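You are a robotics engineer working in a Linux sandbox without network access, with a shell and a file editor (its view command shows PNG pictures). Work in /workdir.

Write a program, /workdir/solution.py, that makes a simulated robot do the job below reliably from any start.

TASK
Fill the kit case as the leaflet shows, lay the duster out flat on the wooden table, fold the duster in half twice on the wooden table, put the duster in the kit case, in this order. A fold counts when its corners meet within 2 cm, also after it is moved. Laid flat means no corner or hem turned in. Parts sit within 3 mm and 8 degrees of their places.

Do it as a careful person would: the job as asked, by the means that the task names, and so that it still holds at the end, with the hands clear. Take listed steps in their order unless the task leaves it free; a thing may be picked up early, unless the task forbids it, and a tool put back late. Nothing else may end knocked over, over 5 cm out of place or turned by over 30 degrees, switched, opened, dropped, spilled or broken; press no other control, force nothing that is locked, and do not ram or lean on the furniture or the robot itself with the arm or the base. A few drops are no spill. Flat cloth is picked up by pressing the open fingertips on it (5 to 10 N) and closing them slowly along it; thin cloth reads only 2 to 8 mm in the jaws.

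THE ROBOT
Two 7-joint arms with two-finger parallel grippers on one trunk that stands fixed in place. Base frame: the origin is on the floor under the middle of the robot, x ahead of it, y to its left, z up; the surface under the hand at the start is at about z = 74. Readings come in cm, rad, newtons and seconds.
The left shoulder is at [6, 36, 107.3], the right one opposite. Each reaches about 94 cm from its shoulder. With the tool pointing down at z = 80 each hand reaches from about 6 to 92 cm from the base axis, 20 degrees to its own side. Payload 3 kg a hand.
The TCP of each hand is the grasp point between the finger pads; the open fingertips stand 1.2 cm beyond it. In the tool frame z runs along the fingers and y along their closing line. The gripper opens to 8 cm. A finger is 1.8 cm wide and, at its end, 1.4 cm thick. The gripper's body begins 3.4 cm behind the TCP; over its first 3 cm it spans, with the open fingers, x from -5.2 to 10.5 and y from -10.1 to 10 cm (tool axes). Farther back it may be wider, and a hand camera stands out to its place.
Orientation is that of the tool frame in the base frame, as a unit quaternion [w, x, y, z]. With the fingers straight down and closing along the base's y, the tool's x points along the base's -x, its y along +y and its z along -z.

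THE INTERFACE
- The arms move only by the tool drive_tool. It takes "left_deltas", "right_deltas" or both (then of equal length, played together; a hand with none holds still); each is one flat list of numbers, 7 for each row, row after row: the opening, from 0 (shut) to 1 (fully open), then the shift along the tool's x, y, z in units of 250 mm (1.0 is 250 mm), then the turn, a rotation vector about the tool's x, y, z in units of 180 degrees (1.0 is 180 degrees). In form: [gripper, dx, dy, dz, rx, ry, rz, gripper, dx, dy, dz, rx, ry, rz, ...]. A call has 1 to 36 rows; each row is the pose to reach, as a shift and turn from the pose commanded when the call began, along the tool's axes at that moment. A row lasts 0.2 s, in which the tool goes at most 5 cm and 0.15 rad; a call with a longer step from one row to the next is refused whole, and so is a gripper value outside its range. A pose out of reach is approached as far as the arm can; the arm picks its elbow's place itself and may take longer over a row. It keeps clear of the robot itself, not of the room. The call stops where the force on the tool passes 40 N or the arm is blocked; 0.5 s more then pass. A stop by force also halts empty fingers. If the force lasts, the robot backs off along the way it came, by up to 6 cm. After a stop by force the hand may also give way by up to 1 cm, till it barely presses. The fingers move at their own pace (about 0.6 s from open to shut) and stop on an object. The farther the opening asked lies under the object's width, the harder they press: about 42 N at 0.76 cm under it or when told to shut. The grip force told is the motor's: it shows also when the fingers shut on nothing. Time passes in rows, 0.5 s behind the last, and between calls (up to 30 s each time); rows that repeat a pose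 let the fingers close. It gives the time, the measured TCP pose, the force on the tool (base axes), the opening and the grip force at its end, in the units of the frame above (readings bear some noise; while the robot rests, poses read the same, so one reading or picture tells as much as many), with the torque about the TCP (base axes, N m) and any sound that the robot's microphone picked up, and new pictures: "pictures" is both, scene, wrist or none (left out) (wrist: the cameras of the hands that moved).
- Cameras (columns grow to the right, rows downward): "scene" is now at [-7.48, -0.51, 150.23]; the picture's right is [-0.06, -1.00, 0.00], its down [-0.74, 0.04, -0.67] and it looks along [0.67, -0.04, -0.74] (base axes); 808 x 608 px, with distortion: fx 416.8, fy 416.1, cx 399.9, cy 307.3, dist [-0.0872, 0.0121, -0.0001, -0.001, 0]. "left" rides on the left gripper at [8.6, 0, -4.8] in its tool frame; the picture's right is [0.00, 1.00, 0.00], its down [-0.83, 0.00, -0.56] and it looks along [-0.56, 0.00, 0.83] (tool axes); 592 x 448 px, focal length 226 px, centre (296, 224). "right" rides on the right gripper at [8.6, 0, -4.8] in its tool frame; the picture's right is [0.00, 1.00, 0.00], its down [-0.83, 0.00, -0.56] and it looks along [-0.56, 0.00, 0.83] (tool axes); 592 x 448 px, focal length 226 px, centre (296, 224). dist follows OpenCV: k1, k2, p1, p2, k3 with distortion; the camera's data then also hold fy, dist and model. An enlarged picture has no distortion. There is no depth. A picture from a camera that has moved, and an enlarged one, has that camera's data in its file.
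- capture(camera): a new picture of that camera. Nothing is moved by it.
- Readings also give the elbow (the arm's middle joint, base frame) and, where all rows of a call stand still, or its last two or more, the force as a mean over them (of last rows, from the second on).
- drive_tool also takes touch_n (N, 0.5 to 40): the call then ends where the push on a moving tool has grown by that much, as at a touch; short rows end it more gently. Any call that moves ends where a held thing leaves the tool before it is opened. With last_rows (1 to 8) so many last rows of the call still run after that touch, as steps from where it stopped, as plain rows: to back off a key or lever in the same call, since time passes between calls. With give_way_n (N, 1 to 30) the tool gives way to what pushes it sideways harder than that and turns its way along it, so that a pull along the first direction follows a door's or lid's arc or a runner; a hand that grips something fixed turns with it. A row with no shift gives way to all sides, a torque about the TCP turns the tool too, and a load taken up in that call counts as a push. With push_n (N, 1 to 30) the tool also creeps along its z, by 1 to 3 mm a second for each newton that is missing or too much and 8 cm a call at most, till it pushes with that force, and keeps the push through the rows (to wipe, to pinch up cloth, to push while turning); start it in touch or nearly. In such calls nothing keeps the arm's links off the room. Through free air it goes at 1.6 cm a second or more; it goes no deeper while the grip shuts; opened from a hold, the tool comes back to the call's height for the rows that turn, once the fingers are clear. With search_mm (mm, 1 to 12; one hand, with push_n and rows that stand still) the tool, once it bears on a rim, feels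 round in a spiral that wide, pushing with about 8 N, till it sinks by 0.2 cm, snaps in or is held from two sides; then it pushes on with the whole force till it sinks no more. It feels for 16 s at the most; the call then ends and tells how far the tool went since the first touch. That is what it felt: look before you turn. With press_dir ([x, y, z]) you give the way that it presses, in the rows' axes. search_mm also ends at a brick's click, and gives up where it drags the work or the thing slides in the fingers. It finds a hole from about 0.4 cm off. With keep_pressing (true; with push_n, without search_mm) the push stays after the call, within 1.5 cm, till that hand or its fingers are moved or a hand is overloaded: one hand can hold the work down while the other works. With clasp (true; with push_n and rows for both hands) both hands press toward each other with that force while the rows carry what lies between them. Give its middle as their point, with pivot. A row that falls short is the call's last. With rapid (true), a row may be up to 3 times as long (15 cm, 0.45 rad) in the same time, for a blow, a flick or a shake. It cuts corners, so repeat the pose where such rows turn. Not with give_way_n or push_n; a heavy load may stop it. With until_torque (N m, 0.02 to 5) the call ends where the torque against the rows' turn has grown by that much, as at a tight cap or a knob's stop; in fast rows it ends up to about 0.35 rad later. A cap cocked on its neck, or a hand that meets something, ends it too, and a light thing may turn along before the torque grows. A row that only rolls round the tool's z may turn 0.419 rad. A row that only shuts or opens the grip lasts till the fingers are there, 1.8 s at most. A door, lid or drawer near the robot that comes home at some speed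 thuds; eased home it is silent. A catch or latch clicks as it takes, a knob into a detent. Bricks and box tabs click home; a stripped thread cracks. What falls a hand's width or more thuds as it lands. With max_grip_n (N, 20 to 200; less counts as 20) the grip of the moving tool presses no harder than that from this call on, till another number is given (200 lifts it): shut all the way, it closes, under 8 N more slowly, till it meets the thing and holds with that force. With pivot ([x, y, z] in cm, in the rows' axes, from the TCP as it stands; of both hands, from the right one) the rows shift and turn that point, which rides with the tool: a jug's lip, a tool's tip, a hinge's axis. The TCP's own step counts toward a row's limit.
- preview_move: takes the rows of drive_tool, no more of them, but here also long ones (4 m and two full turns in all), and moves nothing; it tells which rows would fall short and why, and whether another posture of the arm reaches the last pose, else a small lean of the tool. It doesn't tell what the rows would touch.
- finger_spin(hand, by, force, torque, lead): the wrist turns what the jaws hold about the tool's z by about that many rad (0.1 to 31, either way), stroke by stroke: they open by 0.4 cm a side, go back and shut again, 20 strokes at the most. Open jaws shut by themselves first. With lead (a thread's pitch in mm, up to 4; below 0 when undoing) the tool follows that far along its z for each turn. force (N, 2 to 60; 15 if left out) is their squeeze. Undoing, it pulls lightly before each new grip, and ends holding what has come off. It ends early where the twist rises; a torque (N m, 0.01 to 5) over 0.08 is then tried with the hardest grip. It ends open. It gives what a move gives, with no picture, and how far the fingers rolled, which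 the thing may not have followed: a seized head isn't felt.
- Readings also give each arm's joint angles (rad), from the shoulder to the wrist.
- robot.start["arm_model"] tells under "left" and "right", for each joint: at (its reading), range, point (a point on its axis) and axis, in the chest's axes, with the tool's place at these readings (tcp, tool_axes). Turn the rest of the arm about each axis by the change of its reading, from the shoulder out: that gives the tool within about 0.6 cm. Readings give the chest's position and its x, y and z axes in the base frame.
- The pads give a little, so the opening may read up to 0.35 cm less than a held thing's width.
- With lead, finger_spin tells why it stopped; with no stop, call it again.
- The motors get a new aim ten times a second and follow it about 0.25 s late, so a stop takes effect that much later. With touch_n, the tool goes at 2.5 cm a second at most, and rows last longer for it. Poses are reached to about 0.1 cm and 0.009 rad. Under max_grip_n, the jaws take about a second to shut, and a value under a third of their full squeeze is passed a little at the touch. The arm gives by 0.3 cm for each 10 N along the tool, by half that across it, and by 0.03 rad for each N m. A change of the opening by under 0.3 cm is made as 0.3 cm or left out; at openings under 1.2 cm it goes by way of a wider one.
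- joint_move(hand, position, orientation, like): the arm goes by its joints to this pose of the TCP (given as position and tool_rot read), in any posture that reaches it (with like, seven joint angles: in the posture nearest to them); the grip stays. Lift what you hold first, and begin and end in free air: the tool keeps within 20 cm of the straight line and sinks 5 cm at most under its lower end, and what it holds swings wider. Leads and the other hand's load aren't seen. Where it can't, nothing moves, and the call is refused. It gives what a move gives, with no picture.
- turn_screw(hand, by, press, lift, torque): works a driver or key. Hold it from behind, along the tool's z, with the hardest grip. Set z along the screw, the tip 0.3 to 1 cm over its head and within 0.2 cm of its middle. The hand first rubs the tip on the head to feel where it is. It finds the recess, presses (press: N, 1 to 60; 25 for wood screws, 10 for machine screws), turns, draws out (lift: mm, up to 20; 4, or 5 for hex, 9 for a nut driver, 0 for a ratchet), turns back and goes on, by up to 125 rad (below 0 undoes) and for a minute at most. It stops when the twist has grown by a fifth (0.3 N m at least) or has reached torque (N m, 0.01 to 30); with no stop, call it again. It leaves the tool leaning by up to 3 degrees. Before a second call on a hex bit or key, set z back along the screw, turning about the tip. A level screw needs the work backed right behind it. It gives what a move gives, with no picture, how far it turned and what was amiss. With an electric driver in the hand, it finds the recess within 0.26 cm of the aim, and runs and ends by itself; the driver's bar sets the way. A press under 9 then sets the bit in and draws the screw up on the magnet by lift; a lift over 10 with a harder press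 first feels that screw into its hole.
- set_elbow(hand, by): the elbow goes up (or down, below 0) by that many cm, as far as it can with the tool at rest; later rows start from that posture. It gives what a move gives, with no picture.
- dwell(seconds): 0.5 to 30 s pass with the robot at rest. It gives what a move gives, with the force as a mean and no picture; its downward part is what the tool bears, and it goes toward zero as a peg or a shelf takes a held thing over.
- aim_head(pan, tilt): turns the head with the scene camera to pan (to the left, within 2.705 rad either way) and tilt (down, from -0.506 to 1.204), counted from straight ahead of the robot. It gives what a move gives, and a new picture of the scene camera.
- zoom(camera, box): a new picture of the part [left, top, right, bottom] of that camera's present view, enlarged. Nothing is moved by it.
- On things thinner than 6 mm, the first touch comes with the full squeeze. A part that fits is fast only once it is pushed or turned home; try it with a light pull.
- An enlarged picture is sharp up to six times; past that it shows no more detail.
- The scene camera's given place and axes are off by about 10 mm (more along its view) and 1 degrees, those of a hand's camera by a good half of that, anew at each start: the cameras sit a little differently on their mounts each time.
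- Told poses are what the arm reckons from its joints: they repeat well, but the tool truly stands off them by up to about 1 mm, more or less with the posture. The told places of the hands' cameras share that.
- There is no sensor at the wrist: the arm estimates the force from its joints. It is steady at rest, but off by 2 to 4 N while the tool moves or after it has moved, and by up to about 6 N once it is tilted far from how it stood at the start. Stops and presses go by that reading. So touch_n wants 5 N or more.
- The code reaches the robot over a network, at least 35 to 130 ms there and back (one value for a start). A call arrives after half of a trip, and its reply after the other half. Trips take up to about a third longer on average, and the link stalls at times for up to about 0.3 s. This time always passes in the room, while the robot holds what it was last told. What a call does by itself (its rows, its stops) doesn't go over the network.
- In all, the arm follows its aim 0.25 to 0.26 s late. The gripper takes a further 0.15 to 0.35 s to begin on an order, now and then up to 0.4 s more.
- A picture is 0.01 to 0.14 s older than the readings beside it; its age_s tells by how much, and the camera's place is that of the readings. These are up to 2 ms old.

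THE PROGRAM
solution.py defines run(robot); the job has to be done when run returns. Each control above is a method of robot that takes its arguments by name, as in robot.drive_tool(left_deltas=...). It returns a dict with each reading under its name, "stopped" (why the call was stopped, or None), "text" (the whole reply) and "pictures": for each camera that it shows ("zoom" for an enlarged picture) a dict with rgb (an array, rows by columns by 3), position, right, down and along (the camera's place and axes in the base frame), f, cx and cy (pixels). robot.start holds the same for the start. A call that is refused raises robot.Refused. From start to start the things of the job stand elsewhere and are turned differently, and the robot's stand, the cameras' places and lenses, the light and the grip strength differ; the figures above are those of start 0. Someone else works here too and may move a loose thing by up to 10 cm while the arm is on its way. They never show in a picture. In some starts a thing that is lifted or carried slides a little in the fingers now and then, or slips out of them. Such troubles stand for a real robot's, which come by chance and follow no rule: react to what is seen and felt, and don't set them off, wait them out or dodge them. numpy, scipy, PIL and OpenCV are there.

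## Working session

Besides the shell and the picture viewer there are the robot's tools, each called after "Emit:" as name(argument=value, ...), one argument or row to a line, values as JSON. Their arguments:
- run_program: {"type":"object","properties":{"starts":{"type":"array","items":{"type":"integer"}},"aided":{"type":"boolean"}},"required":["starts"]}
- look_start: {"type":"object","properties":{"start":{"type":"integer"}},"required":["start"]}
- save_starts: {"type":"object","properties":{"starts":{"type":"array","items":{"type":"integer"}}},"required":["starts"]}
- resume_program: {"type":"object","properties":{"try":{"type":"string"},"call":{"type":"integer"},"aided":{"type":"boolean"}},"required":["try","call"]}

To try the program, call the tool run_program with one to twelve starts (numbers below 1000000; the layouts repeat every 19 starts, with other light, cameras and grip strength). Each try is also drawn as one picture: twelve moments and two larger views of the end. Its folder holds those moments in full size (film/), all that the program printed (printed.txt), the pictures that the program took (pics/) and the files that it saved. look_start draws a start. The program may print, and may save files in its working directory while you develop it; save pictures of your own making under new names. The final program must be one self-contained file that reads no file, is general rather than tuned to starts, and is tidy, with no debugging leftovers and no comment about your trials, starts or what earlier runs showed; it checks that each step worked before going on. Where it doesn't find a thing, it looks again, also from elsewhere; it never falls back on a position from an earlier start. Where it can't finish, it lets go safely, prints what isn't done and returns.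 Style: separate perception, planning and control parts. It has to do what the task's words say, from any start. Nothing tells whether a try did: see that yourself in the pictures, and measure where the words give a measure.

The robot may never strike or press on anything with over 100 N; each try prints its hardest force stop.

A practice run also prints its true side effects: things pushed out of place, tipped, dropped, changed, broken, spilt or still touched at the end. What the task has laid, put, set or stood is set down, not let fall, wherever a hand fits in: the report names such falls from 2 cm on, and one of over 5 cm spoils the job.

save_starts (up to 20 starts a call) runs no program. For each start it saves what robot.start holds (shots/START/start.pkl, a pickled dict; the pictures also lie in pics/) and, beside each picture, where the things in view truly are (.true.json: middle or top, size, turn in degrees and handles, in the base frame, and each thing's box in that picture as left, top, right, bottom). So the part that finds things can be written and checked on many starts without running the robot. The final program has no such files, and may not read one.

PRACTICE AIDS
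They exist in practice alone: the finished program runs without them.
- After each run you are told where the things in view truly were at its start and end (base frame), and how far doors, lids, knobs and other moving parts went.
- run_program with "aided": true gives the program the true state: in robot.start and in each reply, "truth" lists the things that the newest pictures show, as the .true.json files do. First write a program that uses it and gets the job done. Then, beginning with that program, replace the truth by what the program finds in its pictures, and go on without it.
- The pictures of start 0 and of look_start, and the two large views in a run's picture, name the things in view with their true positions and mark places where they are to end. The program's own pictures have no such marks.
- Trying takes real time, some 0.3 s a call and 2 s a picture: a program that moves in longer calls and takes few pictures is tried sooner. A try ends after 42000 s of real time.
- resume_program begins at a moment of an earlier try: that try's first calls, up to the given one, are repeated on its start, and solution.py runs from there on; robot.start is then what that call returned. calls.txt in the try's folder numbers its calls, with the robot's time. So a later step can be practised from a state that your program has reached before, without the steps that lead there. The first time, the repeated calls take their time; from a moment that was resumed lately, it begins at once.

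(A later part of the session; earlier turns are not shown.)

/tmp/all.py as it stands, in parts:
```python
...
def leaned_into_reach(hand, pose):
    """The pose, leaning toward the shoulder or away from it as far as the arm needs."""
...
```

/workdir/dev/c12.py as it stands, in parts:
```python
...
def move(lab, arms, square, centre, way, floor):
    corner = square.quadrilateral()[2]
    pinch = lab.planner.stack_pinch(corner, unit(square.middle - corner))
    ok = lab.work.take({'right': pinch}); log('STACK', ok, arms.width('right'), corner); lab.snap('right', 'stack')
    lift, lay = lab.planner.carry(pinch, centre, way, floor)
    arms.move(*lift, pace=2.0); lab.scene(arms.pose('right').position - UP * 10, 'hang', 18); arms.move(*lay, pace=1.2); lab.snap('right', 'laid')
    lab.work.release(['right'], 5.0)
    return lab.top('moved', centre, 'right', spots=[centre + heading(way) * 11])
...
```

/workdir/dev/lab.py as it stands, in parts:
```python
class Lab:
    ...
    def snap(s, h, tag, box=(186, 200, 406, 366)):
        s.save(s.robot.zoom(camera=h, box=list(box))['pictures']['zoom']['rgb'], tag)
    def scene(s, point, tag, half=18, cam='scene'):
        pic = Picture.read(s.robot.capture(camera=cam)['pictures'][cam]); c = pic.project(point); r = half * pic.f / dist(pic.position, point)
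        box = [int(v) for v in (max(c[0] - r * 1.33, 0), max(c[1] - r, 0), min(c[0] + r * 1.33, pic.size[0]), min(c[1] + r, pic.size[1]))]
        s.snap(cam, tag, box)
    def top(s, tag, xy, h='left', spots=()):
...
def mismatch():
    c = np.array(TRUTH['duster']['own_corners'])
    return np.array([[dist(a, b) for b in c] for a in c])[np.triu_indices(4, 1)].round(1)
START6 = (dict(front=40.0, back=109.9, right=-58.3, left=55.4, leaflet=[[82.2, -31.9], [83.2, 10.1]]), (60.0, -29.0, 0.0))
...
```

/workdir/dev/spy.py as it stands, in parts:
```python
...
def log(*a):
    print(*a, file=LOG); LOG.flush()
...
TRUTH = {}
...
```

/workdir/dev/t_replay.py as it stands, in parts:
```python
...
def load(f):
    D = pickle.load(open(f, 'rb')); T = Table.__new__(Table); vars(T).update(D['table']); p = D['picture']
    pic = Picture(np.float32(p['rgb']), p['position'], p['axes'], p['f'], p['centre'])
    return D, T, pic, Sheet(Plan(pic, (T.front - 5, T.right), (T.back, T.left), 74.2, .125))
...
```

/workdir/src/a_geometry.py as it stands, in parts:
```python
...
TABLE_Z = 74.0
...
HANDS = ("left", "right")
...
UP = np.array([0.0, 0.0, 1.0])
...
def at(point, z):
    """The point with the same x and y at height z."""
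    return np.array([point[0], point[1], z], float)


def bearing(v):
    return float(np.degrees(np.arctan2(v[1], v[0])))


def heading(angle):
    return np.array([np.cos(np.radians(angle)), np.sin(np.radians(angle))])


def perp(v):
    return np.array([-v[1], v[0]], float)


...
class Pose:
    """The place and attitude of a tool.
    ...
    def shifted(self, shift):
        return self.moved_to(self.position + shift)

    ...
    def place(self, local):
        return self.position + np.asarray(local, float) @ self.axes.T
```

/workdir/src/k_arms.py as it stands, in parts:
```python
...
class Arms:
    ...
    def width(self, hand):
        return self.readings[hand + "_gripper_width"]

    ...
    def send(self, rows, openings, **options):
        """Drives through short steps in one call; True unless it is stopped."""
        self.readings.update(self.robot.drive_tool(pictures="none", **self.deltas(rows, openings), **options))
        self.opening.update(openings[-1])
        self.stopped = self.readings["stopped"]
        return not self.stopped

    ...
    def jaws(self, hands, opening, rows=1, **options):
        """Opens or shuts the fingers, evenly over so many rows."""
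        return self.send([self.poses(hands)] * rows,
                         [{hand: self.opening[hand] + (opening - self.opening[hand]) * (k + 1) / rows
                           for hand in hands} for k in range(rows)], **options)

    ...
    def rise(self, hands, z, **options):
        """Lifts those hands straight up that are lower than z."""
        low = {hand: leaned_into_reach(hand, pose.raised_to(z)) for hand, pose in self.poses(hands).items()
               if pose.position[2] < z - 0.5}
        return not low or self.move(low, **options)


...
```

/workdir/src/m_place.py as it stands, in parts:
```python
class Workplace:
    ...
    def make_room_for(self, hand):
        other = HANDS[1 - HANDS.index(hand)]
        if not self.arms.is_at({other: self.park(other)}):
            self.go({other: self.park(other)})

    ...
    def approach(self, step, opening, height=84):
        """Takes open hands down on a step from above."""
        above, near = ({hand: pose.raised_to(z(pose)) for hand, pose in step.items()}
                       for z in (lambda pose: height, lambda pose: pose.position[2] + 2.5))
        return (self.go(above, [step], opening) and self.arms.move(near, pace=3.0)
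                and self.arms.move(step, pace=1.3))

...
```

```bash
cd /workdir && cat src/p_duster.py dev/spy.py dev/lab.py dev/work.py dev/d1.py dev/build.sh dev/last.sh
```

```text
class DusterWork:
    """Lays the duster flat, folds it twice and puts it in the case."""
    HOLDING = 0.08                   # the least opening that shows cloth between the pads
    KITE = 39.5                      # drawn out this long, the duster trails from near a corner

    def __init__(self, place):
        self.place, self.arms, self.eyes, self.table = place, place.arms, place.eyes, place.table
        self.planner = DusterPlanner(place.table, place.case)
        self.arms.obstacles = self.planner.obstacles
        self.seen_at = self.table.left - 26
        self.trailing = 0.0          # 1 if the far hem trailed when the duster was last laid, -1 if the near

    # ---- looking

    def sheet_in(self, picture, z=TABLE_Z + 0.2, threshold=0.2):
        table = self.table
        return Sheet(Plan(picture, (table.front - 5, table.right), (table.back, table.left), z, 0.125), threshold)

    def look(self):
        """The duster's outline, seen by the left hand from right above it."""
        table, elsewhere = self.table, [self.planner.lane - 15, self.planner.lane + 30]
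        for _ in range(6):
            view = pulled_into_reach("left", Pose((table.front + 15, self.seen_at, 116), 0, 20))
            aside = Pose((table.front + 4, np.clip(view.position[1] - 42, table.right + 20, -25), 110))
            if not self.place.go({"left": view, "right": aside}, opening=FULL_OPENING):
                continue
            picture = self.eyes.look("left")
            sheet = self.sheet_in(picture)
            if not sheet.found:
                self.seen_at = elsewhere.pop() if elsewhere else self.seen_at
            elif abs(sheet.middle[1] - self.seen_at) > 12:
                self.seen_at = sheet.middle[1]
            else:
                outline = np.c_[sheet.outline, np.full(len(sheet.outline), TABLE_Z)]
                closer = self.sheet_in(self.eyes.enlarge("left", picture, outline, 2.0))
                return closer if closer.found else sheet
        raise Unfinished("the duster can't be found")

    # ---- taking and letting go

    def holds(self, hand):
        return self.arms.opening[hand] == 0 and self.arms.width(hand) > self.HOLDING

    def pinch(self, pinches, push):
        """Presses the open fingertips on the cloth and closes them along it."""
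        arms = self.arms
        start = {hand: pose.shifted(pose.axes[:, 2] * -0.6) for hand, pose in poses_of(pinches).items()}
        if not self.place.approach(start, {hand: pinch.opening for hand, pinch in pinches.items()}):
            return
        shares = (1, 1, 1, 0.8, 0.6, 0.4, 0.2, 0, 0)
        rows = [{hand: pose.shifted(pose.axes[:, 1] * 0.03 * (k % 2)) for hand, pose in arms.poses(pinches).items()}
                for k in range(len(shares))]
        openings = [{hand: pinch.opening * share for hand, pinch in pinches.items()} for share in shares]
        if not arms.send(rows, openings, push_n=push, max_grip_n=30):
            arms.jaws(pinches, 0.0)
        arms.shift(pinches, UP)

    def take(self, pinches):
        """Pinches up the cloth, once more with a hand that comes up empty; True if all hands hold it."""
        if len(pinches) == 1:
            self.place.make_room_for(*pinches)
        for push in (6.0, 9.0):
            empty = {hand: pinch for hand, pinch in pinches.items() if not self.holds(hand)}
            if empty:
                self.pinch(empty, push)
        if all(self.holds(hand) for hand in pinches):
            return True
        self.release(pinches)
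        return False

    def release(self, hands, opening=7.0):
        self.arms.jaws(hands, opening, 3)
        self.arms.rise(hands, 82, pace=2.5)

    def carry(self, steps, pace):
        """Takes the duster through steps; if that fails, lowers it on the table and lets go."""
        arms = self.arms
        if arms.move(*steps, pace=pace) and all(self.holds(hand) for hand in steps[-1]):
            return True
        holding = [hand for hand in HANDS if self.holds(hand)]
        spot = np.array([self.table.front + 12, self.planner.lane + 5])
        if len(holding) == 2:
            pair = Pair(arms.poses())
            arms.move(*pair.swing(spot, 92, 92), pair.step(spot, PINCH_Z + 1.5), pace=2.5)
        elif holding:
            self.place.make_room_for(*holding)
            arms.rise(holding, 100)
            arms.move(*({hand: leaned_into_reach(hand, Pose(at(spot, z), WRIST_MIDDLE[hand])) for hand in holding}
                        for z in (105, PINCH_Z + 3)), pace=2.5)
        self.release(holding or HANDS)
        self.seen_at = spot[1]
        return False

    # ---- laying flat

    def drag_out(self, tips, deeper):
        """Hangs the duster from the first tip in reach and draws it along the table.

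        Returns where that tip ends, if the duster was drawn out in full.
        """
        for hand, tip in itertools.product(HANDS, tips):
            pinches = cheapest(self.planner.pinches(hand, tip, deeper))
            if pinches:
                break
        else:
            raise Unfinished("the duster lies out of reach")
        steps = self.planner.drag(hand)
        if not (self.take({hand: pinches[0]})
                and self.carry([{hand: leaned_into_reach(hand, self.arms.pose(hand).raised_to(92))}, steps[0]], 3.5)
                and self.carry(steps[1:], 2.5)):
            return None
        head = self.arms.pose(hand).position[:2]
        self.release([hand], 4.0)
        self.seen_at, self.trailing = head[1] - 18, 0.0
        return head if hand == "left" else None

    def spread(self, plan):
        arms = self.arms
        if self.take(plan.pinches) and self.carry(plan.lift(), 3.5):
            arms.move(plan.stretched(), pace=0.5, touch_n=6)
            if self.carry(plan.lay(Pair(arms.poses()).span - 0.6), 2.0):
                self.release(HANDS)
                self.seen_at, self.trailing = plan.lane, -plan.way

    def hem_plans(self, sheet, most):
        """Plans to lay the duster by a hem; the one that trailed when it was last laid lies best."""
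        rated = [(cost + (0.5 - self.trailing) * ((a.place + b.place) / 2 - sheet.middle)[0] / 8, (a, b))
                 for cost, a, b in hems(sheet) if cost < most]
        return filter(None, (self.planner.spread(a, b, True) for a, b in cheapest(rated)[:4]))

    def lay_flat(self):
        """Draws the duster out and lays it by its hems till it is flat; returns the plan for its first fold."""
        head, drags, best, idle, near = None, 0, 0.0, 0, 0
        for _ in range(30):
            sheet = self.look()
            near += sheet.area > 1030
            if sheet.area > 1045 and sheet.shortfall() < min(0.75 + 0.15 * near, 1.4):
                plan = self.planner.first_fold(sheet.quadrilateral())
                if plan:
                    return plan
            best, idle = (sheet.area, 0) if sheet.area > min(best + 50, 950) else (best, idle + 1)
            tips, plans = likely_corners(sheet), self.hem_plans(sheet, 9 if head is None else -4)
            if head is not None and tips:
                tip = sheet.tip_near(head)
                tips.sort(key=lambda other: -dist(other.place, tip.place))
                if dist(tips[0].place, tip.place) > self.KITE - 2 * (drags - 1):
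                    plans = itertools.chain(plans, [self.planner.spread(tip, kite_flank(sheet, tip), False)])
            elif idle > 1:
                plans = itertools.islice(plans, 1, 4 - idle)
            plan, head = next(plans, None), None
            if plan:
                drags = 0
                self.spread(plan)
            else:
                stacked = drags % 3 == 2 or (drags == 0 and sheet.is_folded())
                head = self.drag_out(tips[:4] + [sheet.tip_at(sheet.outline[:, 0].argmin())], 3.0 * stacked)
                drags, best, idle = drags + 1, 0.0, 0
        raise Unfinished("the duster won't lie flat")

    # ---- folding

    def fold(self, plan):
        """Lays the duster down doubled and brushes its crease over; returns its outline then."""
        if not (plan and self.take(plan.pinches) and self.carry(plan.steps(), 1.8)):
            return None
        self.arms.jaws(HANDS, 3.0)
        self.arms.shift(HANDS, at(plan.way * 4.5, 0.2), pace=1.0)
        self.arms.rise(HANDS, 82)
        self.seen_at, self.trailing = plan.centre[1], 0.0
        return self.look()

    def fold_twice(self, plan):
        """The outline of the duster after both folds, or None if one goes wrong."""
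        strip = self.fold(plan)
        line = strip and strip.middle_line(plan.way)
        return line and self.fold(self.planner.second_fold(*line))

    def move_folded(self, square, centre, way, floor):
        """Takes the folded duster by its four corners, which gathers them, and lays it round `centre`."""
        corner = square.quadrilateral()[3]
        pinch = self.planner.stack_pinch(corner, unit(square.middle - corner))
        if not (pinch and self.take({"right": pinch})):
            return False
        lift, lay = self.planner.carry(pinch, centre, way, floor)
        if not (self.carry(lift, 2.0) and self.carry(lay, 1.2)):
            return False
        self.release(["right"], 5.0)
        return True

    def stow(self, square):
        case = self.place.case
        return self.move_folded(square, case.place(TRAY_MIDDLE)[:2], case.yaw - 135, TRAY_Z)

    def run(self):
        for _ in range(4):
            square = self.fold_twice(self.lay_flat())
            if square and self.stow(square):
                return
        raise Unfinished("the duster won't stay folded")


# ---------------------------------------------------------------- development harness
import pickle, os, traceback
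LOG = open('log.txt', 'a')
def log(*a):
    print(*a, file=LOG); LOG.flush()
np.set_printoptions(precision=2, suppress=True, linewidth=220)
TRUTH = {}
class Spy:
    def __init__(s, robot):
        s.robot = robot; s.start = robot.start; s.Refused = robot.Refused; s.n = 0; s.time = 0; s.note(robot.start)
    def note(s, rep):
        for t in rep.get('truth') or []:
            TRUTH[t['name'] + ('_top' if 'top' in t else '')] = t
    def __getattr__(s, name):
        def call(**k):
            try: rep = getattr(s.robot, name)(**k)
            except s.Refused as e: log('   REFUSED', name, str(e)[:200]); raise
            s.n += 1; s.note(rep); s.time = rep.get('time', s.time)
            if name == 'preview_move' and 'fall short' in rep['text']: log('   PREVIEW', rep['text'][:260].replace('\n', ' '))
            if name == 'drive_tool':
                H = [h for h in HANDS if h + '_deltas' in k]
                opt = {a: b for a, b in k.items() if not a.endswith('_deltas') and a != 'pictures'}
                extra = [l for l in rep['text'].split('\n') if 'short' in l or 'heard' in l or 'sound' in l or 'search' in l or 'first touch' in l]
                log(f"   #{s.n} t={rep['time']} r{len(k[H[0] + '_deltas']) // 7}", opt or '', ' | '.join(
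                    f"{h[0]} {np.array(rep[h + '_position'])} a={Pose.read(rep, h).angles.round().astype(int)} F={np.array(rep[h + '_ft_force']).round().astype(int)} w={rep[h + '_gripper_width']} e={aside(rep, h)}" for h in H),
                    ('STOP ' + rep['stopped'][8:110]) if rep['stopped'] else '', *[e[:200] for e in extra])
            elif name in ('set_elbow', 'joint_move'): log(f"   #{s.n} t={rep['time']} {name}", k['hand'], aside(rep, k['hand']), rep['stopped'] or '')
            return rep
        return call
def aside(rep, h):
    n = perp(unit((Pose.read(rep, h).place([0, 0, -20.7]) - SHOULDER[h])[:2])); return round(float((rep[h + '_elbow'] - SHOULDER[h])[:2] @ n))

COUNT = [0]
def show_sheet(work, sheet, plan, tag):
    t = TRUTH.get('duster'); COUNT[0] += 1
    im = np.clip(plan.rgb[..., ::-1], 0, 255).astype(np.uint8)[::-1, ::-1].copy()
    def px(p): return (int(im.shape[1] - 1 - (p[1] - plan.low[1]) / plan.cell), int(im.shape[0] - 1 - (p[0] - plan.low[0]) / plan.cell))
    if sheet.found:
        for tip in sheet.tips: cv2.circle(im, px(tip.place), 4, (0, 255, 0) if tip.crisp else (0, 255, 255), -1)
    if t:
        for k, p in enumerate(t['own_corners']):
            cv2.circle(im, px(p), 4, (0, 0, 255), 1); cv2.putText(im, str(k), px(p), 0, .5, (0, 0, 255), 1)
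    c = px((work.table.front + 21, sheet.middle[1] if sheet.found else work.planner.lane)); R = int(26 / plan.cell)
    work.shown = (im, px, c, R, f'top_{COUNT[0]:02d}_{tag}.jpg'); mark(work)
    log('LOOK', COUNT[0], tag, 't', work.arms.readings['time'], 'call', work.arms.robot.n, 'area', round(sheet.area), 'short', sheet.found and round(sheet.shortfall(), 1), t and (t['own_corners'], t['lies_open'], t['top_z']))
def mark(work, *poses):
    im, px, c, R, name = work.shown
    for p in poses: cv2.line(im, px(p.place([0, -2, 0])), px(p.place([0, 2, 0])), (0, 255, 0), 2)
    cv2.imwrite(name, cv2.getRectSubPix(im, (2 * R, 2 * R), (float(c[0]), float(c[1]))))
def keep(name, thing):
    pickle.dump(thing, open(name + '.pkl', 'wb'))
def raw(p): return dict(rgb=np.clip(p.rgb, 0, 255).astype(np.uint8), position=p.position, axes=p.axes, f=p.f, centre=p.centre)
class Lab:
    """Helpers for experiments resumed from an earlier run."""
    def __init__(s, robot, table, case):
        s.robot = Spy(robot); s.n = 0
        s.place = Workplace(s.robot); s.arms = s.place.arms
        s.place.case = Case(*case); s.place.table = T = Table.__new__(Table); vars(T).update(table); T.leaflet = np.array(T.leaflet)
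        s.work = DusterWork(s.place); s.planner = s.work.planner
    def corners(s):
        """far right, far left, near left, near right"""
        s.robot.capture(camera='scene'); c = np.array(TRUTH['duster']['own_corners'])[:, :2]; m = c.mean(0)
        return np.array(sorted(c, key=lambda p: (bearing(p - m) + 90) % 360))
    def save(s, rgb, tag):
        s.n += 1; cv2.imwrite(f'top_{s.n:02d}_{tag}.jpg', cv2.resize(np.ascontiguousarray(rgb[..., ::-1]), (400, 300), interpolation=cv2.INTER_AREA))
    def snap(s, h, tag, box=(186, 200, 406, 366)):
        s.save(s.robot.zoom(camera=h, box=list(box))['pictures']['zoom']['rgb'], tag)
    def scene(s, point, tag, half=18, cam='scene'):
        pic = Picture.read(s.robot.capture(camera=cam)['pictures'][cam]); c = pic.project(point); r = half * pic.f / dist(pic.position, point)
        box = [int(v) for v in (max(c[0] - r * 1.33, 0), max(c[1] - r, 0), min(c[0] + r * 1.33, pic.size[0]), min(c[1] + r, pic.size[1]))]
        s.snap(cam, tag, box)
    def top(s, tag, xy, h='left', spots=()):
        a = s.arms; a.rise(HANDS, 88); o = HANDS[1 - HANDS.index(h)]
        s.place.go({o: Pose((40, SIDE[o] * 35, 108)), h: Pose((xy[0] - 2, xy[1], 106), 0, 25)}, opening=8)
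        pic = Picture.read(s.robot.capture(camera=h)['pictures'][h])
        plan = Plan(pic, (xy[0] - 16.5, xy[1] - 22), (xy[0] + 16.5, xy[1] + 22), 74.3, .11)
        im = np.uint8(np.clip(plan.rgb, 0, 255))[::-1, ::-1].copy()
        for p in TRUTH['duster']['own_corners']: cv2.circle(im, (int(im.shape[1] - 1 - (p[1] - plan.low[1]) / .11), int(im.shape[0] - 1 - (p[0] - plan.low[0]) / .11)), 3, (255, 0, 0), 1)
        s.save(im, tag); log('TOP', tag, TRUTH['duster']['own_corners'], mismatch(), TRUTH['duster']['top_z'])
        for p in spots:
            c = pic.project(at(p, 74.5)); s.snap(h, tag + 'z', [int(v) for v in (c[0] - 48, c[1] - 36, c[0] + 48, c[1] + 36)])
        return Sheet(plan)
def mismatch():
    c = np.array(TRUTH['duster']['own_corners'])
    return np.array([[dist(a, b) for b in c] for a in c])[np.triu_indices(4, 1)].round(1)
START6 = (dict(front=40.0, back=109.9, right=-58.3, left=55.4, leaflet=[[82.2, -31.9], [83.2, 10.1]]), (60.0, -29.0, 0.0))
def run(robot):
    lab = Lab(robot, *SETUP)
    try: experiment(lab, lab.arms)
    except Exception: log(traceback.format_exc()); print('crashed')
def mismatch():
    c = np.array(TRUTH['duster']['own_corners'])
    return np.array([[dist(a, b) for b in c] for a in c])[np.triu_indices(4, 1)].round(1)
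def variant_rng(robot):
    return np.random.default_rng(int(robot.start['pictures']['scene']['rgb'][::37, ::41].astype(int).sum()))
class Logged(DusterWork):
    tag = 'x'
    def sheet_in(s, picture, z=TABLE_Z + 0.2, threshold=0.2):
        s.pictures = getattr(s, 'pictures', [])[-1:] + [picture]
        return super().sheet_in(picture, z, threshold)
    def look(s):
        sheet = super().look(); t = s.table
        show_sheet(s, sheet, Plan(s.pictures[0], (t.front - 5, t.right), (t.back, t.left), 74.2, .125), s.tag)
        keep(f'look{COUNT[0]:02d}', dict(picture=raw(s.pictures[1]), truth=TRUTH.get('duster'), table=vars(s.table), tag=s.tag, case=(*s.place.case.middle, s.place.case.yaw)))
        if s.tag in ('fold', 'moved'): log('FOLDED', s.tag, sheet.sides(), round(sheet.area), TRUTH.get('duster') and mismatch())
        else: log('  hems', [(round(float(c), 1), a.place.round(1).tolist(), b.place.round(1).tolist()) for c, a, b in sorted(hems(sheet), key=lambda h: h[0])[:3]])
        return sheet
    def pinch(s, pinches, push):
        mark(s, *[p.pose for p in pinches.values()]); super().pinch(pinches, push)
        log('PINCH', s.tag, push, {h: s.arms.width(h) for h in pinches}, [(p.opening, p.pose.angles.round().astype(int).tolist()) for p in pinches.values()])
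    def drag_out(s, tips, deeper):
        s.tag = 'deep' if deeper else 'drag'; return super().drag_out(tips, deeper)
    def spread(s, plan):
        s.tag = 'toward' if plan.way < 0 else 'away'; return super().spread(plan)
    def fold(s, plan):
        s.tag = 'fold'; log('PLAN fold', plan and (plan.centre, plan.way)); return super().fold(plan)
    def move_folded(s, *a):
        s.tag = 'moved'; return super().move_folded(*a)
    def carry(s, steps, pace):
        ok = super().carry(steps, pace)
        if not ok: log('CARRYFAIL')
        return ok
def tray_look(work, tag):
    case = work.place.case; c = case.place(TRAY_MIDDLE)
    work.place.go({'right': leaned_into_reach('right', Pose((c[0] - 2, c[1], 102), 0, 25))}, opening=8)
    pic = work.eyes.look('right'); keep('tray', dict(picture=raw(pic), truth=TRUTH.get('duster'), case=(*case.middle, case.yaw)))
    plan = Plan(pic, c[:2] - 26, c[:2] + 26, 75, .125); cv2.imwrite('top_99_tray.jpg', np.uint8(np.clip(plan.rgb[::-1, ::-1, ::-1], 0, 255)))
    if TRUTH.get('duster'): log('FOLDED tray', mismatch(), (np.array(TRUTH['duster']['own_corners']) - at(c, 74)).round(1).tolist(), TRUTH['duster']['top_z'])
class Trial(Logged):
    def run(s):
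        for _ in range(2):
            square = s.fold_twice(s.lay_flat())
            if not square: continue
            if s.move_folded(square, np.array([s.table.front + 19, s.planner.lane + 3]), -135, TABLE_Z):
                square = s.look()
                if s.stow(square): return tray_look(s, 'tray')
    def look(s):
        if s.arms.readings['time'] > 640: raise Unfinished('time')
        return super().look()
def run(robot):
    robot = Spy(robot)
    try:
        place = Workplace(robot); place.survey(); log('SURVEY', robot.time); Trial(place).run(); print('done')
    except Unfinished as e: print('unfinished', e)
    except Exception: log(traceback.format_exc()); print('crashed')
#!/bin/bash
# build.sh tail.py... : the program's parts plus the harness and an experiment
cd /workdir; cat src/*.py dev/spy.py "$@" > solution.py; python3 -m py_compile solution.py && wc -l solution.py
#!/bin/bash
# montage and log of the newest run: last.sh cols width
cd /workdir; d=$(ls -d runs/* | tail -1); echo $d; grep -vE "^   #" $d/log.txt | cut -c1-230; grep -E "STOP|short" $d/log.txt | cut -c1-260 | head; python3 dev/mont.py v/a.png ${1:-4} ${2:-300} $d/top_*.jpg
```

```bash
cd /workdir && for f in c2 c7 c12 c13 c14; do echo "#### $f"; cat dev/$f.py; done
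```

```text
#### c2
SETUP = START6
def fold1(lab, arms, centre, way=0, lead=0.0, hang=1.8):
    c = lab.corners()
    right, left = (c[0] + c[3]) / 2, (c[1] + c[2]) / 2
    back = -perp(unit(left - right))
    pinches = {h: Pinch(e + back * lead - SIDE[h] * perp(back) * 1.3, bearing(back) - SIDE[h] * 90, 0, 5.5) for h, e in (('left', left), ('right', right))}
    ok = lab.work.take(pinches); log('TAKE', ok, [arms.width(h) for h in HANDS])
    if not ok: return
    pair, w, turn, z = Pair(poses_of(pinches)), heading(way), wrap(way, 180), PINCH_Z + 14.2
    arms.move(*pair.swing(centre - w * 15, z + hang, z + hang, turn), pace=2.0)
    lab.snap('left', 'hang', (100, 0, 492, 294)); lab.scene(at(centre - w * 15, 82), 'hang', 22)
    steps = [pair.step(centre + w * a, z + h, None, turn) for a, h in ((-13, 0.6), (-6, -2.2))]
    arms.move(*steps, pace=1.8); lab.snap('left', 'land', (100, 0, 492, 294))
    arms.move(landed(pair.step(centre + w * 6.3, PINCH_Z, None, turn)), pace=1.8)
    arms.jaws(HANDS, 3.0); arms.shift(HANDS, at(w * 4.5, 0.2), pace=1.0); arms.rise(HANDS, 82)
    sheet = lab.top('fold', centre); log('SIDES', sheet.sides(), sheet.quadrilateral(), 'call', lab.robot.n)
def experiment(lab, arms):
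    fold1(lab, arms, np.array([54., 4.]))
#### c7
SETUP = START6
def edge_pose(site, yaw, pitch, z):
    """the fingertips' lowest edge at site, height z above the table"""
    p = Pose((0, 0, 0), yaw, pitch); e = p.place([-0.9 * np.sign(pitch), 0, FINGERTIP])
    return p.moved_to(at(site, TABLE_Z + z) - e)
def close(arms, hands, o, push):
    P = arms.poses(hands); sh = (1, 1, 1, .85, .7, .55, .4, .2, 0, 0)
    rows = [{h: p.shifted(p.axes[:, 1] * .03 * (k % 2)) for h, p in P.items()} for k in range(len(sh))]
    if not arms.send(rows, [{h: o * s for h in hands} for s in sh], push_n=push, max_grip_n=200): arms.jaws(hands, 0.0)
def fold2(lab, arms, crease, hem, inside, stroke, push, o=8.0, pitch=-20):
    u = unit(crease - hem); way = bearing(u); F = lab.place.table.front
    E = lambda d, z: {'left': edge_pose(hem + u * d, way, pitch, z), 'right': edge_pose(crease - u * 0.7, way + 180, -15, max(z, 1.2))}
    if stroke:
        assert lab.place.approach(E(-1.0, 0.5), o)
        arms.move(E(-1.0, 0.25), E(stroke, 0.25), pace=0.4); arms.move(E(stroke, 1.5), E(inside, 1.5), E(inside, 0.7), pace=0.8)
    else: assert lab.place.approach(E(inside, 0.7), o)
    lab.snap('left', 'before')
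    close(arms, HANDS, o, push); lab.snap('left', 'shut'); lab.snap('right', 'shut'); log('GRIP', [arms.width(h) for h in HANDS])
    pair = Pair(arms.poses()); z = PINCH_Z + 16.6 - o / 2; y = 3; X = F + 15
    step = lambda x, h: pair.step(np.array([x, y]), h)
    log('MOVE', arms.move(*pair.swing(np.array([F - 2.5, y]), z + 2, z + 2.5), pace=2.2))
    lab.snap('left', 'hang', (100, 0, 492, 294)); lab.scene(np.array([F - 2.5, y, 82]), 'hang', 14); log('HANG', TRUTH['duster']['own_corners'])
    log('MOVE', arms.move(step(F - 2.5, z - 2), step(F + 6, z - 2.5), {h: resting(p, 3.0, TABLE_Z + .8) for h, p in step(X + 8.3 - o / 2 + .6, 76).items()}, pace=1.8))
    lab.snap('left', 'down'); log('DOWN', TRUTH['duster']['own_corners'])
    arms.jaws(HANDS, 3.0); arms.shift(HANDS, np.array([5.5, 0, .2]), pace=1.0); arms.rise(HANDS, 82)
    sheet = lab.top('fold2', (X, y), spots=[(X - 8, y + 8), (X + 8, y + 8)]); log('SIDES', sheet.sides(), 'call', lab.robot.n)
def experiment(lab, arms):
    fold2(lab, arms, np.array([61.3, 3.7]), np.array([45.1, 3.7]), 0.3, 1.3, 9)
#### c12
SETUP = START6
def edge_pose(site, yaw, pitch, z):
    p = Pose((0, 0, 0), yaw, pitch); e = p.place([-0.9 * np.sign(pitch), 0, FINGERTIP])
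    return p.moved_to(at(site, TABLE_Z + z) - e)
def spans(lab):
    lab.robot.capture(camera='scene'); c = np.array(TRUTH['duster']['own_corners'])
    return np.array([dist(c[0], c[3]), dist(c[1], c[2])])
def press(arms, hands, openings, push, grip):
    P = arms.poses(hands); rows = [{h: p.shifted(p.axes[:, 1] * .03 * (k % 2)) for h, p in P.items()} for k in range(len(openings))]
    return arms.send(rows, [{h: w for h in hands} for w in openings], push_n=push, max_grip_n=grip, press_dir=(P[hands[0]].axes.T @ -UP).tolist())
def fold2(lab, arms, crease, hem, inside, push, o=8.0, pitch=-18):
    u = unit(crease - hem); way = bearing(u); F = lab.place.table.front
    assert lab.place.approach({'left': edge_pose(hem + u * inside, way, pitch, .6), 'right': edge_pose(crease - u * 0.7, way + 180, pitch, .6)}, o)
    before = spans(lab)
    arms.shift(['right'], UP)
    press(arms, ['left'], [o] * 4 + [o * s for s in (.85, .7, .55, .4, .2, 0, 0)], push, 30); lab.snap('left', 'shut', (246, 240, 346, 400)); lab.snap('right', 'open'); log('GRIP', [arms.width(h) for h in HANDS], before - spans(lab))
    arms.shift(['right'], -UP)
    press(arms, ['right'], [6.8] * 4 + [6.8 * s for s in (.85, .7, .55, .4, .2, 0, 0)], push, 30); lab.snap('left', 'shut'); lab.snap('right', 'shut'); log('GRIP', [arms.width(h) for h in HANDS], before - spans(lab))
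    pair = Pair(arms.poses()); pair.span += 0.8; z = PINCH_Z + 16.6 - o / 2; y = 3; X = F + 15
    step = lambda x, h: pair.step(np.array([x, y]), h)
    log('MOVE', arms.move(*pair.swing(np.array([F - 2.5, y]), z + 2, z + 2.5), pace=2.2))
    lab.snap('left', 'hang'); lab.scene(np.array([F - 2.5, y, 82]), 'hang', 14); log('HANG', TRUTH['duster']['own_corners'], [arms.width(h) for h in HANDS])
    log('MOVE', arms.move(step(F - 2.5, z - 2), step(F + 6, z - 2.5), {h: resting(p, 3.0, TABLE_Z + .8) for h, p in step(X + 8.3 - o / 2 + .6, 76).items()}, pace=1.8))
    lab.snap('left', 'down'); log('DOWN', TRUTH['duster']['own_corners'])
    arms.jaws(HANDS, 3.0); arms.shift(HANDS, np.array([.5, 0, 1.0]), pace=1.0); arms.shift(HANDS, np.array([6.0, 0, 0]), pace=1.0); lab.snap('left', 'wiped'); arms.rise(HANDS, 82)
    sheet = lab.top('fold2', (X, y), spots=[(X - 8, y + 8), (X + 8, y + 8)]); log('SIDES', sheet.sides(), 'call', lab.robot.n); return sheet
def move(lab, arms, square, centre, way, floor):
    corner = square.quadrilateral()[2]
    pinch = lab.planner.stack_pinch(corner, unit(square.middle - corner))
    ok = lab.work.take({'right': pinch}); log('STACK', ok, arms.width('right'), corner); lab.snap('right', 'stack')
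    lift, lay = lab.planner.carry(pinch, centre, way, floor)
    arms.move(*lift, pace=2.0); lab.scene(arms.pose('right').position - UP * 10, 'hang', 18); arms.move(*lay, pace=1.2); lab.snap('right', 'laid')
    lab.work.release(['right'], 5.0)
    return lab.top('moved', centre, 'right', spots=[centre + heading(way) * 11])
def experiment(lab, arms):
    square = fold2(lab, arms, np.array([61.3, 3.7]), np.array([45.1, 3.7]), 0.8, 10)
    square = move(lab, arms, square, np.array([55., 3.]), 135, TABLE_Z)
    move(lab, arms, square, lab.place.case.place(TRAY_MIDDLE)[:2], -135, TRAY_Z)
#### c13
SETUP = START6
def edge_pose(site, yaw, pitch, z):
    p = Pose((0, 0, 0), yaw, pitch); e = p.place([-0.9 * np.sign(pitch), 0, FINGERTIP])
    return p.moved_to(at(site, TABLE_Z + z) - e)
def truth(lab, tag):
    lab.robot.capture(camera='scene'); log(tag, TRUTH['duster']['own_corners'], mismatch(), TRUTH['duster']['top_z'], [lab.arms.width(h) for h in HANDS])
def press(arms, hands, o, push):
    openings = [o] * 4 + [o * s for s in (.85, .7, .55, .4, .2, 0, 0)]
    P = arms.poses(hands); rows = [{h: p.shifted(p.axes[:, 1] * .03 * (k % 2)) for h, p in P.items()} for k in range(len(openings))]
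    return arms.send(rows, [{h: w for h in hands} for w in openings], push_n=push, max_grip_n=30, press_dir=(P[hands[0]].axes.T @ -UP).tolist())
def lay(lab, arms, X, y, o, tag):
    F = lab.place.table.front; pair = Pair(arms.poses()); z = PINCH_Z + 16.6 - o / 2
    step = lambda x, h: pair.step(np.array([x, y]), h)
    arms.move(*pair.swing(np.array([F - 2.5, y]), z + 2, z + 2.5), pace=2.2); truth(lab, 'HANG')
    arms.move(step(F - 2.5, z - 2), step(F + 6, z - 2.5), {h: resting(p, 3.0, TABLE_Z + .8) for h, p in step(X + 8.3 - o / 2 + .6, 76).items()}, pace=1.8)
    lab.snap('left', 'down'); truth(lab, 'DOWN')
    P = arms.poses(); n = 6
    arms.send([{h: p.shifted([4.5 * (k + 1) / n, 0, 0]) for h, p in P.items()} for k in range(n)], [{h: 8 * (k + 1) / n for h in HANDS} for k in range(n)])
    lab.snap('left', 'open', (146, 170, 446, 395)); truth(lab, 'OPEN')
    arms.shift(HANDS, np.array([1.5, 0, 5]), pace=1.0); lab.snap('left', 'up', (146, 130, 446, 355))
    return lab.top(tag, (X, y), spots=[(X - 8, y + 8)])
def fold1(lab, arms, lead, o=8.0):
    c = lab.corners(); right, left = (c[0] + c[3]) / 2, (c[1] + c[2]) / 2; back = -perp(unit(left - right))
    assert lab.place.approach({h: edge_pose(e - back * lead - SIDE[h] * perp(back) * 1.3, bearing(back) - SIDE[h] * 90, 0, .6) for h, e in (('left', left), ('right', right))}, o)
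    press(arms, HANDS, o, 7); lab.snap('left', 'shut', (246, 240, 346, 400))
    return lay(lab, arms, 54, 4, o, 'fold1')
def fold2(lab, arms, strip, lead, o=8.0, pitch=-18):
    crease, hem, way = strip.middle_line(heading(0)); way += 180; u = heading(way); log('LINE', crease, hem, way, strip.sides())
    crease, hem = crease - perp(u) * lead, hem - perp(u) * lead
    assert lab.place.approach({'left': edge_pose(hem + u * .35, way, pitch, .6), 'right': edge_pose(crease - u * 0.7, way + 180, pitch, .6)}, o)
    lab.snap('left', 'before'); press(arms, HANDS, o, 9); lab.snap('left', 'shut', (246, 240, 346, 400))
    return lay(lab, arms, 55, 3, o, 'fold2')
def experiment(lab, arms):
    fold2(lab, arms, fold1(lab, arms, 0.7), 0.45)
#### c14
SETUP = START6
R = ['right']
def truth(lab, tag):
    lab.robot.capture(camera='scene'); log(tag, TRUTH['duster']['own_corners'], mismatch(), TRUTH['duster']['top_z'], [lab.arms.width(h) for h in HANDS])
def straddle(sheet, inward):
    along, across = sheet.outline @ inward, sheet.outline @ perp(inward)
    for depth in np.arange(3.4, 1.5, -0.1):
        tip = across[along < along.min() + depth]
        if np.ptp(tip) < 6.8: break
    log('DEPTH', depth)
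    return inward * (along.min() + depth - 0.9) + perp(inward) * (tip.min() + tip.max()) / 2
def grab(lab, arms, square, inward):
    site = straddle(square, inward); pose = Pose(at(site, 75.5), bearing(inward))
    lab.place.make_room_for('right'); lab.place.approach({'right': pose}, 8.0)
    arms.move({'right': pose.shifted(-UP * .8)}, pace=0.12, touch_n=5); lab.snap('right', 'touch', (146, 170, 446, 395))
    arms.jaws(R, 0.0, 4); log('STACK', arms.width('right'), arms.pose('right').position, arms.stopped); lab.snap('right', 'stack')
    return pose
def smooth(lab, arms, floor):
    arms.jaws(R, 2.5, 2); p = arms.pose('right'); inward = at(heading(p.yaw), 0); lab.snap('right', 'open'); truth(lab, 'OPEN')
    arms.move({'right': p.raised_to(floor + 5)}, {'right': p.shifted(inward * 2.8).raised_to(floor + 5)}, {'right': p.shifted(inward * 2.8).raised_to(floor + 2.3)}, pace=1.5)
    p = arms.pose('right'); ops = [2.5] * 5 + [3.3, 4.1, 4.9, 5.7, 6.5, 6.5]
    arms.send([{'right': p.shifted(p.axes[:, 1] * .03 * (k % 2))} for k in range(len(ops))], [{'right': o} for o in ops], push_n=5); lab.snap('right', 'spread', (146, 140, 446, 365))
    arms.rise(R, 84, pace=2.0)
def experiment(lab, arms):
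    square = Sheet(Plan(Picture.read(lab.robot.capture(camera='left')['pictures']['left']), (35, -20), (75, 25), 74.3, .11))
    u = heading(-45); p = grab(lab, arms, square, u)
    arms.move(*[{'right': p.shifted(at(-u * s, z))} for s, z in ((-1, 4), (3, 4), (4.5, 0.3))], pace=1.2)
    smooth(lab, arms, TABLE_Z); square = lab.top('tug', square.middle - u * 3, 'right', spots=[square.middle - u * 14])
    p = grab(lab, arms, square, u); T = lab.place.case.place(TRAY_MIDDLE)[:2]; d = heading(-135)
    arms.move({'right': Pose(p.position + at(u * 3, 10), -45, -15)}, {'right': Pose(p.position + at(u * 13, 24), -45, -35)}, pace=2.0); lab.scene(arms.pose('right').position - UP * 10, 'hang', 18)
    P = lambda s, z, pitch: {'right': leaned_into_reach('right', Pose(at(T + d * s, TRAY_Z + z), 45, pitch))}
    arms.move(P(-6, 26, -35), pace=2.0); lab.scene(at(T, 86), 'over', 18)
    arms.move(P(-6, 21, -35), P(-2, 15.5, -28), pace=1.2); lab.scene(at(T, 80), 'mid', 16); arms.move(P(3, 9, -15), P(9.2, 1.9, 0), pace=1.2)
    smooth(lab, arms, TRAY_Z); lab.top('tray', T, 'right', spots=[T + d * 11])
```

```bash
cd /workdir && for r in 015 036 037 039 040; do for d in runs/${r}_*; do echo "## $d"; grep -vE "^   #" $d/log.txt | cut -c1-260; done; done
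```

```text
## runs/015_start18
GRASP stack [np.float64(75.51)] [0.68]
HANG [[62.2, -23.1, 101.3], [62.3, -22.2, 102.5], [62.0, -23.1, 99.4], [63.0, -23.3, 100.6]]
TOP tray [[47.1, -37.7, 75.3], [47.4, -37.5, 76.2], [48.0, -37.7, 74.5], [47.5, -37.7, 75.0]] [0.4 0.9 0.4 0.6 0.2 0.5] 78.2
## runs/036_start6
GRIP [0.42, 8.0] [8.2 8.5]
GRIP [0.42, 0.42] [7.5 7.6]
MOVE True
HANG [[38.5, 10.4, 75.2], [38.6, 11.2, 75.7], [36.0, 11.6, 75.8], [37.9, 10.1, 74.7]] [0.38, 0.42]
MOVE True
DOWN [[47.9, 11.8, 74.3], [48.7, 12.7, 74.2], [47.6, 12.4, 74.4], [47.0, 11.4, 74.2]]
TOP fold2 [[47.9, 11.8, 74.3], [48.7, 12.7, 74.2], [47.6, 12.3, 74.5], [47.0, 11.4, 74.3]] [1.2 0.6 1.  1.2 2.1 1.1] 76.9
SIDES [17.13 17.06 17.49 16.67] call 32
## runs/037_start6
GRIP [0.42, 8.0] [8.1 8.6]
GRIP [0.42, 0.42] [7.4 7.6]
MOVE True
HANG [[38.5, 10.6, 75.3], [38.6, 11.3, 75.7], [35.8, 11.8, 75.9], [37.9, 10.4, 74.9]] [0.38, 0.38]
MOVE True
DOWN [[46.9, 10.9, 74.3], [47.4, 11.9, 74.2], [46.4, 11.4, 74.4], [46.1, 10.5, 74.3]]
TOP fold2 [[47.5, 11.3, 74.2], [48.8, 12.3, 74.1], [47.0, 11.6, 74.3], [46.6, 10.8, 74.1]] [1.6 0.6 1.  1.9 2.7 0.9] 75.9
SIDES [17.13 16.87 17.37 17.04] call 32
STACK True 0.45 [46.83 11.53]
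TOP moved [[47.4, 11.5, 76.1], [56.5, 9.2, 74.1], [46.8, 12.4, 77.1], [47.1, 11.6, 76.2]] [ 9.4  1.1  0.3 10.2  9.7  0.9] 78.3
STACK True 0.58 [47.79 11.08]
TOP moved [[46.7, -37.6, 76.1], [52.0, -31.1, 74.5], [46.1, -39.1, 76.6], [47.0, -38.3, 76.4]] [8.4 1.6 0.8 9.9 8.8 1.2] 79.5
## runs/039_start6
DEPTH 3.0000000000000044
STACK 0.51 [48.76  9.61 75.36] None
HANG [[56.7, 1.1, 100.6], [56.3, 1.8, 98.7], [56.0, 2.3, 102.5], [56.2, 1.5, 100.3]] [0.8 1.4 0.6 0.6 0.3 0.8] 102.5 [8.0, 0.51]
TOP moved [[46.7, 9.3, 75.8], [47.8, 10.0, 74.1], [46.6, 11.1, 77.3], [46.4, 9.7, 76.0]] [1.3 1.8 0.5 1.6 1.4 1.4] 78.4
DEPTH 4.2
STACK 0.74 [49.24  8.64 75.2 ] None
HANG [[56.8, -28.0, 101.7], [56.7, -27.8, 99.9], [55.9, -28.8, 103.3], [56.6, -28.8, 101.8]] [0.2 1.2 0.8 1.3 1.  0.7] 103.9 [8.0, 0.67]
TOP moved [[50.2, -39.4, 76.2], [50.3, -38.6, 74.5], [48.2, -39.1, 77.8], [49.3, -39.6, 77.3]] [0.8 2.  0.9 2.2 1.4 1.2] 79.0
## runs/040_start6
DEPTH 2.7999999999999994
STACK 0.38 [48.54  9.65 75.37] None
OPEN [[45.8, 13.4, 76.5], [44.1, 14.2, 74.2], [44.8, 14.5, 77.4], [44.3, 13.4, 76.4]] [3.  1.7 1.5 3.3 2.3 1.6] 77.9 [8.0, 2.5]
TOP tug [[42.4, 11.7, 74.6], [44.0, 14.2, 74.1], [44.0, 13.6, 74.3], [42.8, 12.6, 74.8]] [3.  2.5 1.  0.6 2.1 1.6] 77.0
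DEPTH 2.399999999999999
STACK 0.58 [45.25 12.13 75.44] None
OPEN [[49.6, -36.7, 76.6], [48.9, -37.2, 75.0], [47.2, -37.1, 77.5], [48.6, -37.1, 76.6]] [1.8 2.6 1.1 3.  1.6 1.7] 79.0 [8.0, 2.53]
TOP tray [[50.4, -38.6, 75.4], [48.4, -37.3, 75.0], [49.9, -37.8, 76.6], [48.8, -38.5, 75.6]] [2.4 1.5 1.6 2.2 1.4 1.6] 79.4
```

```bash
cd /workdir && python3 -c "
import json
d=json.load(open('shots/6/pics/'+[f for f in __import__('os').listdir('shots/6/pics') if 'true' in f and 'scene' in f][0]))
for t in d['things']: print(t)
"; ls shots/6 shots/6/pics; ls runs/040_start6 | head -30
```

```text
{'name': 'contact fluid bottle', 'centre': [81.4, -53.9, 78.3], 'size': [3.1, 3.1, 8.6], 'yaw': -150.0, 'tilt': 0, 'foot_top_z': [74.0, 82.6]}
{'name': 'swab tube', 'centre': [53.0, -52.8, 78.3], 'size': [2.4, 2.4, 8.6], 'yaw': 63.0, 'tilt': 0, 'foot_top_z': [74.0, 82.6], 'box': [599, 317, 622, 345]}
{'name': 'polish tin', 'centre': [65.0, -51.5, 76.8], 'size': [3.7, 3.7, 5.6], 'yaw': -90.0, 'tilt': 0, 'foot_top_z': [74.0, 79.6], 'box': [580, 295, 600, 314]}
{'name': 'dust brush', 'centre': [59.9, -44.9, 77.8], 'size': [1.9, 1.9, 7.6], 'yaw': -106.0, 'tilt': 0, 'foot_top_z': [74.0, 81.6], 'box': [566, 302, 579, 324]}
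{'name': 'cleaning cartridge', 'centre': [81.2, -42.0, 77.3], 'size': [5.8, 1.7, 6.6], 'yaw': 61.0, 'tilt': 0, 'foot_top_z': [74.0, 80.6], 'box': [532, 252, 557, 276]}
{'name': 'duster', 'centre': [69.0, 32.7, 76.3], 'corners': [[56.9, 30.0, 74.6], [66.8, 23.8, 76.7], [82.0, 33.1, 75.7], [69.3, 43.1, 74.8]], 'top_z': 80.7, 'own_corners': [[65.5, 28.8, 74.4], [56.9, 30.0, 74.6], [72.0, 30.8, 79.5], [80.8, 29.2, 74.1]], 'lies_open': 0.22, 'box': [268, 258, 330, 321]}
{'name': 'wooden table', 'top': [75.0, -1.5, 74.0], 'size': [112.0, 68.0], 'yaw': 90.0}
{'name': 'kit case', 'top': [55.7, -29.0, 74.4], 'size': [20.6, 20.4], 'yaw': 90.0}
{'name': 'kit case', 'centre': [60.0, -29.0, 76.0], 'size': [21.6, 30.0, 4.0], 'yaw': -90.0, 'tilt': 0, 'foot_top_z': [74.0, 78.0], 'box': [471, 273, 568, 366]}
{'name': 'leaflet', 'centre': [92.5, -11.2, 87.3], 'size': [42.0, 19.3, 26.5], 'yaw': -92.0, 'tilt': 0, 'foot_top_z': [74.0, 100.5], 'box': [381, 165, 522, 268]}
shots/6:
pics
start.pkl

shots/6/pics:
000_left.json
000_left.png
000_left.true.json
000_right.json
000_right.png
000_right.true.json
000_scene.json
000_scene.png
000_scene.true.json
calls.txt
film
film.png
log.txt
pics
printed.txt
solution.py
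top_01_touch.jpg
top_02_stack.jpg
top_03_open.jpg
top_04_spread.jpg
top_05_tug.jpg
top_06_tugz.jpg
top_07_touch.jpg
top_08_stack.jpg
top_09_hang.jpg
top_10_over.jpg
top_11_mid.jpg
top_12_open.jpg
top_13_spread.jpg
top_14_tray.jpg
top_15_trayz.jpg
```

```bash
cd /workdir
cat > dev/c15.py <<'EOF'
SETUP = START6
R = ['right']
def truth(lab, tag):
    lab.robot.capture(camera='scene'); log(tag, 'call', lab.robot.n, TRUTH['duster']['own_corners'], mismatch(), TRUTH['duster']['top_z'], [lab.arms.width(h) for h in HANDS])
def grab(lab, arms, inward, width=6.9):
    lab.robot.capture(camera='scene'); c = np.array(TRUTH['duster']['own_corners'])[:, :2]
    a, b = c @ inward, c @ perp(inward)
    hi, lo = (b - a).max(), (b + a).min()          # half widths at depth s: hi + s, lo - s
    s = (width - hi + lo) / 2
    site = inward * (s - 0.9) + perp(inward) * (hi + lo) / 2; log('BITE', s - a)
    pose = Pose(at(site, 75.5), bearing(inward))
    lab.place.make_room_for('right'); lab.place.approach({'right': pose}, 8.0)
    arms.move({'right': pose.shifted(-UP * .8)}, pace=0.12, touch_n=5); lab.snap('right', 'touch', (146, 170, 446, 395))
    arms.jaws(R, 0.0, 4); log('STACK', arms.width('right'), arms.pose('right').position, arms.stopped); lab.snap('right', 'stack'); truth(lab, 'SHUT')
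    return pose
def cycle(lab, arms, T, high, pitch):
    u = heading(-45); p = grab(lab, arms, u)
    P = lambda s, z, pitch: {'right': leaned_into_reach('right', Pose(at(T - u * s, TABLE_Z + z), -45, pitch))}
    arms.move({'right': Pose(p.position + at(u * 3, 10), -45, -15)}, P(-6, 26, -35), pace=2.0); truth(lab, 'HANG'); lab.scene(arms.pose('right').position - UP * 8, 'hang', 14)
    arms.move(P(-6, 21, -35), P(-2, 15.5, -28), P(3, 9.5, -25), P(9.2 - (high - 1.9) * .6, high, pitch), pace=1.2); truth(lab, 'LOW'); lab.scene(arms.pose('right').position - UP * 3, 'low', 8)
    q = arms.pose('right')
    arms.send([{'right': q.shifted(at(-u * .5 * k, 0))} for k in range(1, 5)], [{'right': 8.0}] * 4); truth(lab, 'OPEN'); lab.scene(arms.pose('right').position - UP * 3, 'open', 8)
    arms.rise(R, 86, pace=2.0)
    lab.top('moved', T, 'right', spots=[T - u * 10])
def experiment(lab, arms):
    cycle(lab, arms, np.array([55., 1.]), 5.0, -20)
    cycle(lab, arms, np.array([55., 1.]), 3.5, -20)
EOF
dev/build.sh dev/lab.py dev/c15.py
```

```text
1595 solution.py
```

Emit:
resume_program(
  try="037_start6",
  call=208,
  aided=true,
)

```text
start 6: the program ran to its end; ended at 405 s after 61 calls; force stops 0; side effects: none; picture: runs/041_start6/film.png
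truly, at the start (base frame, cm): contact fluid bottle middle [81.4, -53.9, 78.3], turned -150.0 degrees; swab tube middle [53.0, -52.8, 78.3], turned 63.0 degrees; polish tin middle [65.0, -51.5, 76.8], turned -90.0 degrees; dust brush middle [59.9, -44.9, 77.8], turned -106.0 degrees; cleaning cartridge middle [81.2, -42.0, 77.3], turned 61.0 degrees; duster middle [69.0, 32.7, 76.3], its own corners [[65.5, 28.8, 74.4], [56.9, 30.0, 74.6], [72.0, 30.8, 79.5], [80.8, 29.2, 74.1]], 22% lying open; wooden table top [75.0, -1.5, 74.0], turned 90.0 degrees; kit case top [55.7, -29.0, 74.4], turned 90.0 degrees; kit case middle [60.0, -29.0, 76.0], turned -90.0 degrees; leaflet middle [92.5, -11.2, 87.3], turned -92.0 degrees
truly, at the end (base frame, cm): contact fluid bottle middle [81.4, -53.9, 78.3], turned -150.0 degrees; swab tube middle [53.0, -52.8, 78.3], turned 63.0 degrees; polish tin middle [65.0, -51.5, 76.8], turned -90.0 degrees; dust brush middle [59.9, -44.9, 77.8], turned -106.0 degrees; cleaning cartridge middle [81.2, -42.0, 77.3], turned 61.0 degrees; duster middle [53.6, 3.1, 75.9], its own corners [[46.2, 7.9, 74.1], [51.5, 5.1, 74.5], [45.8, 8.6, 74.1], [46.0, 7.2, 74.2]], 19% lying open; wooden table top [75.0, -1.5, 74.0], turned 90.0 degrees; kit case top [55.7, -29.0, 74.4], turned 90.0 degrees; kit case middle [60.0, -29.0, 76.0], turned -90.0 degrees
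```

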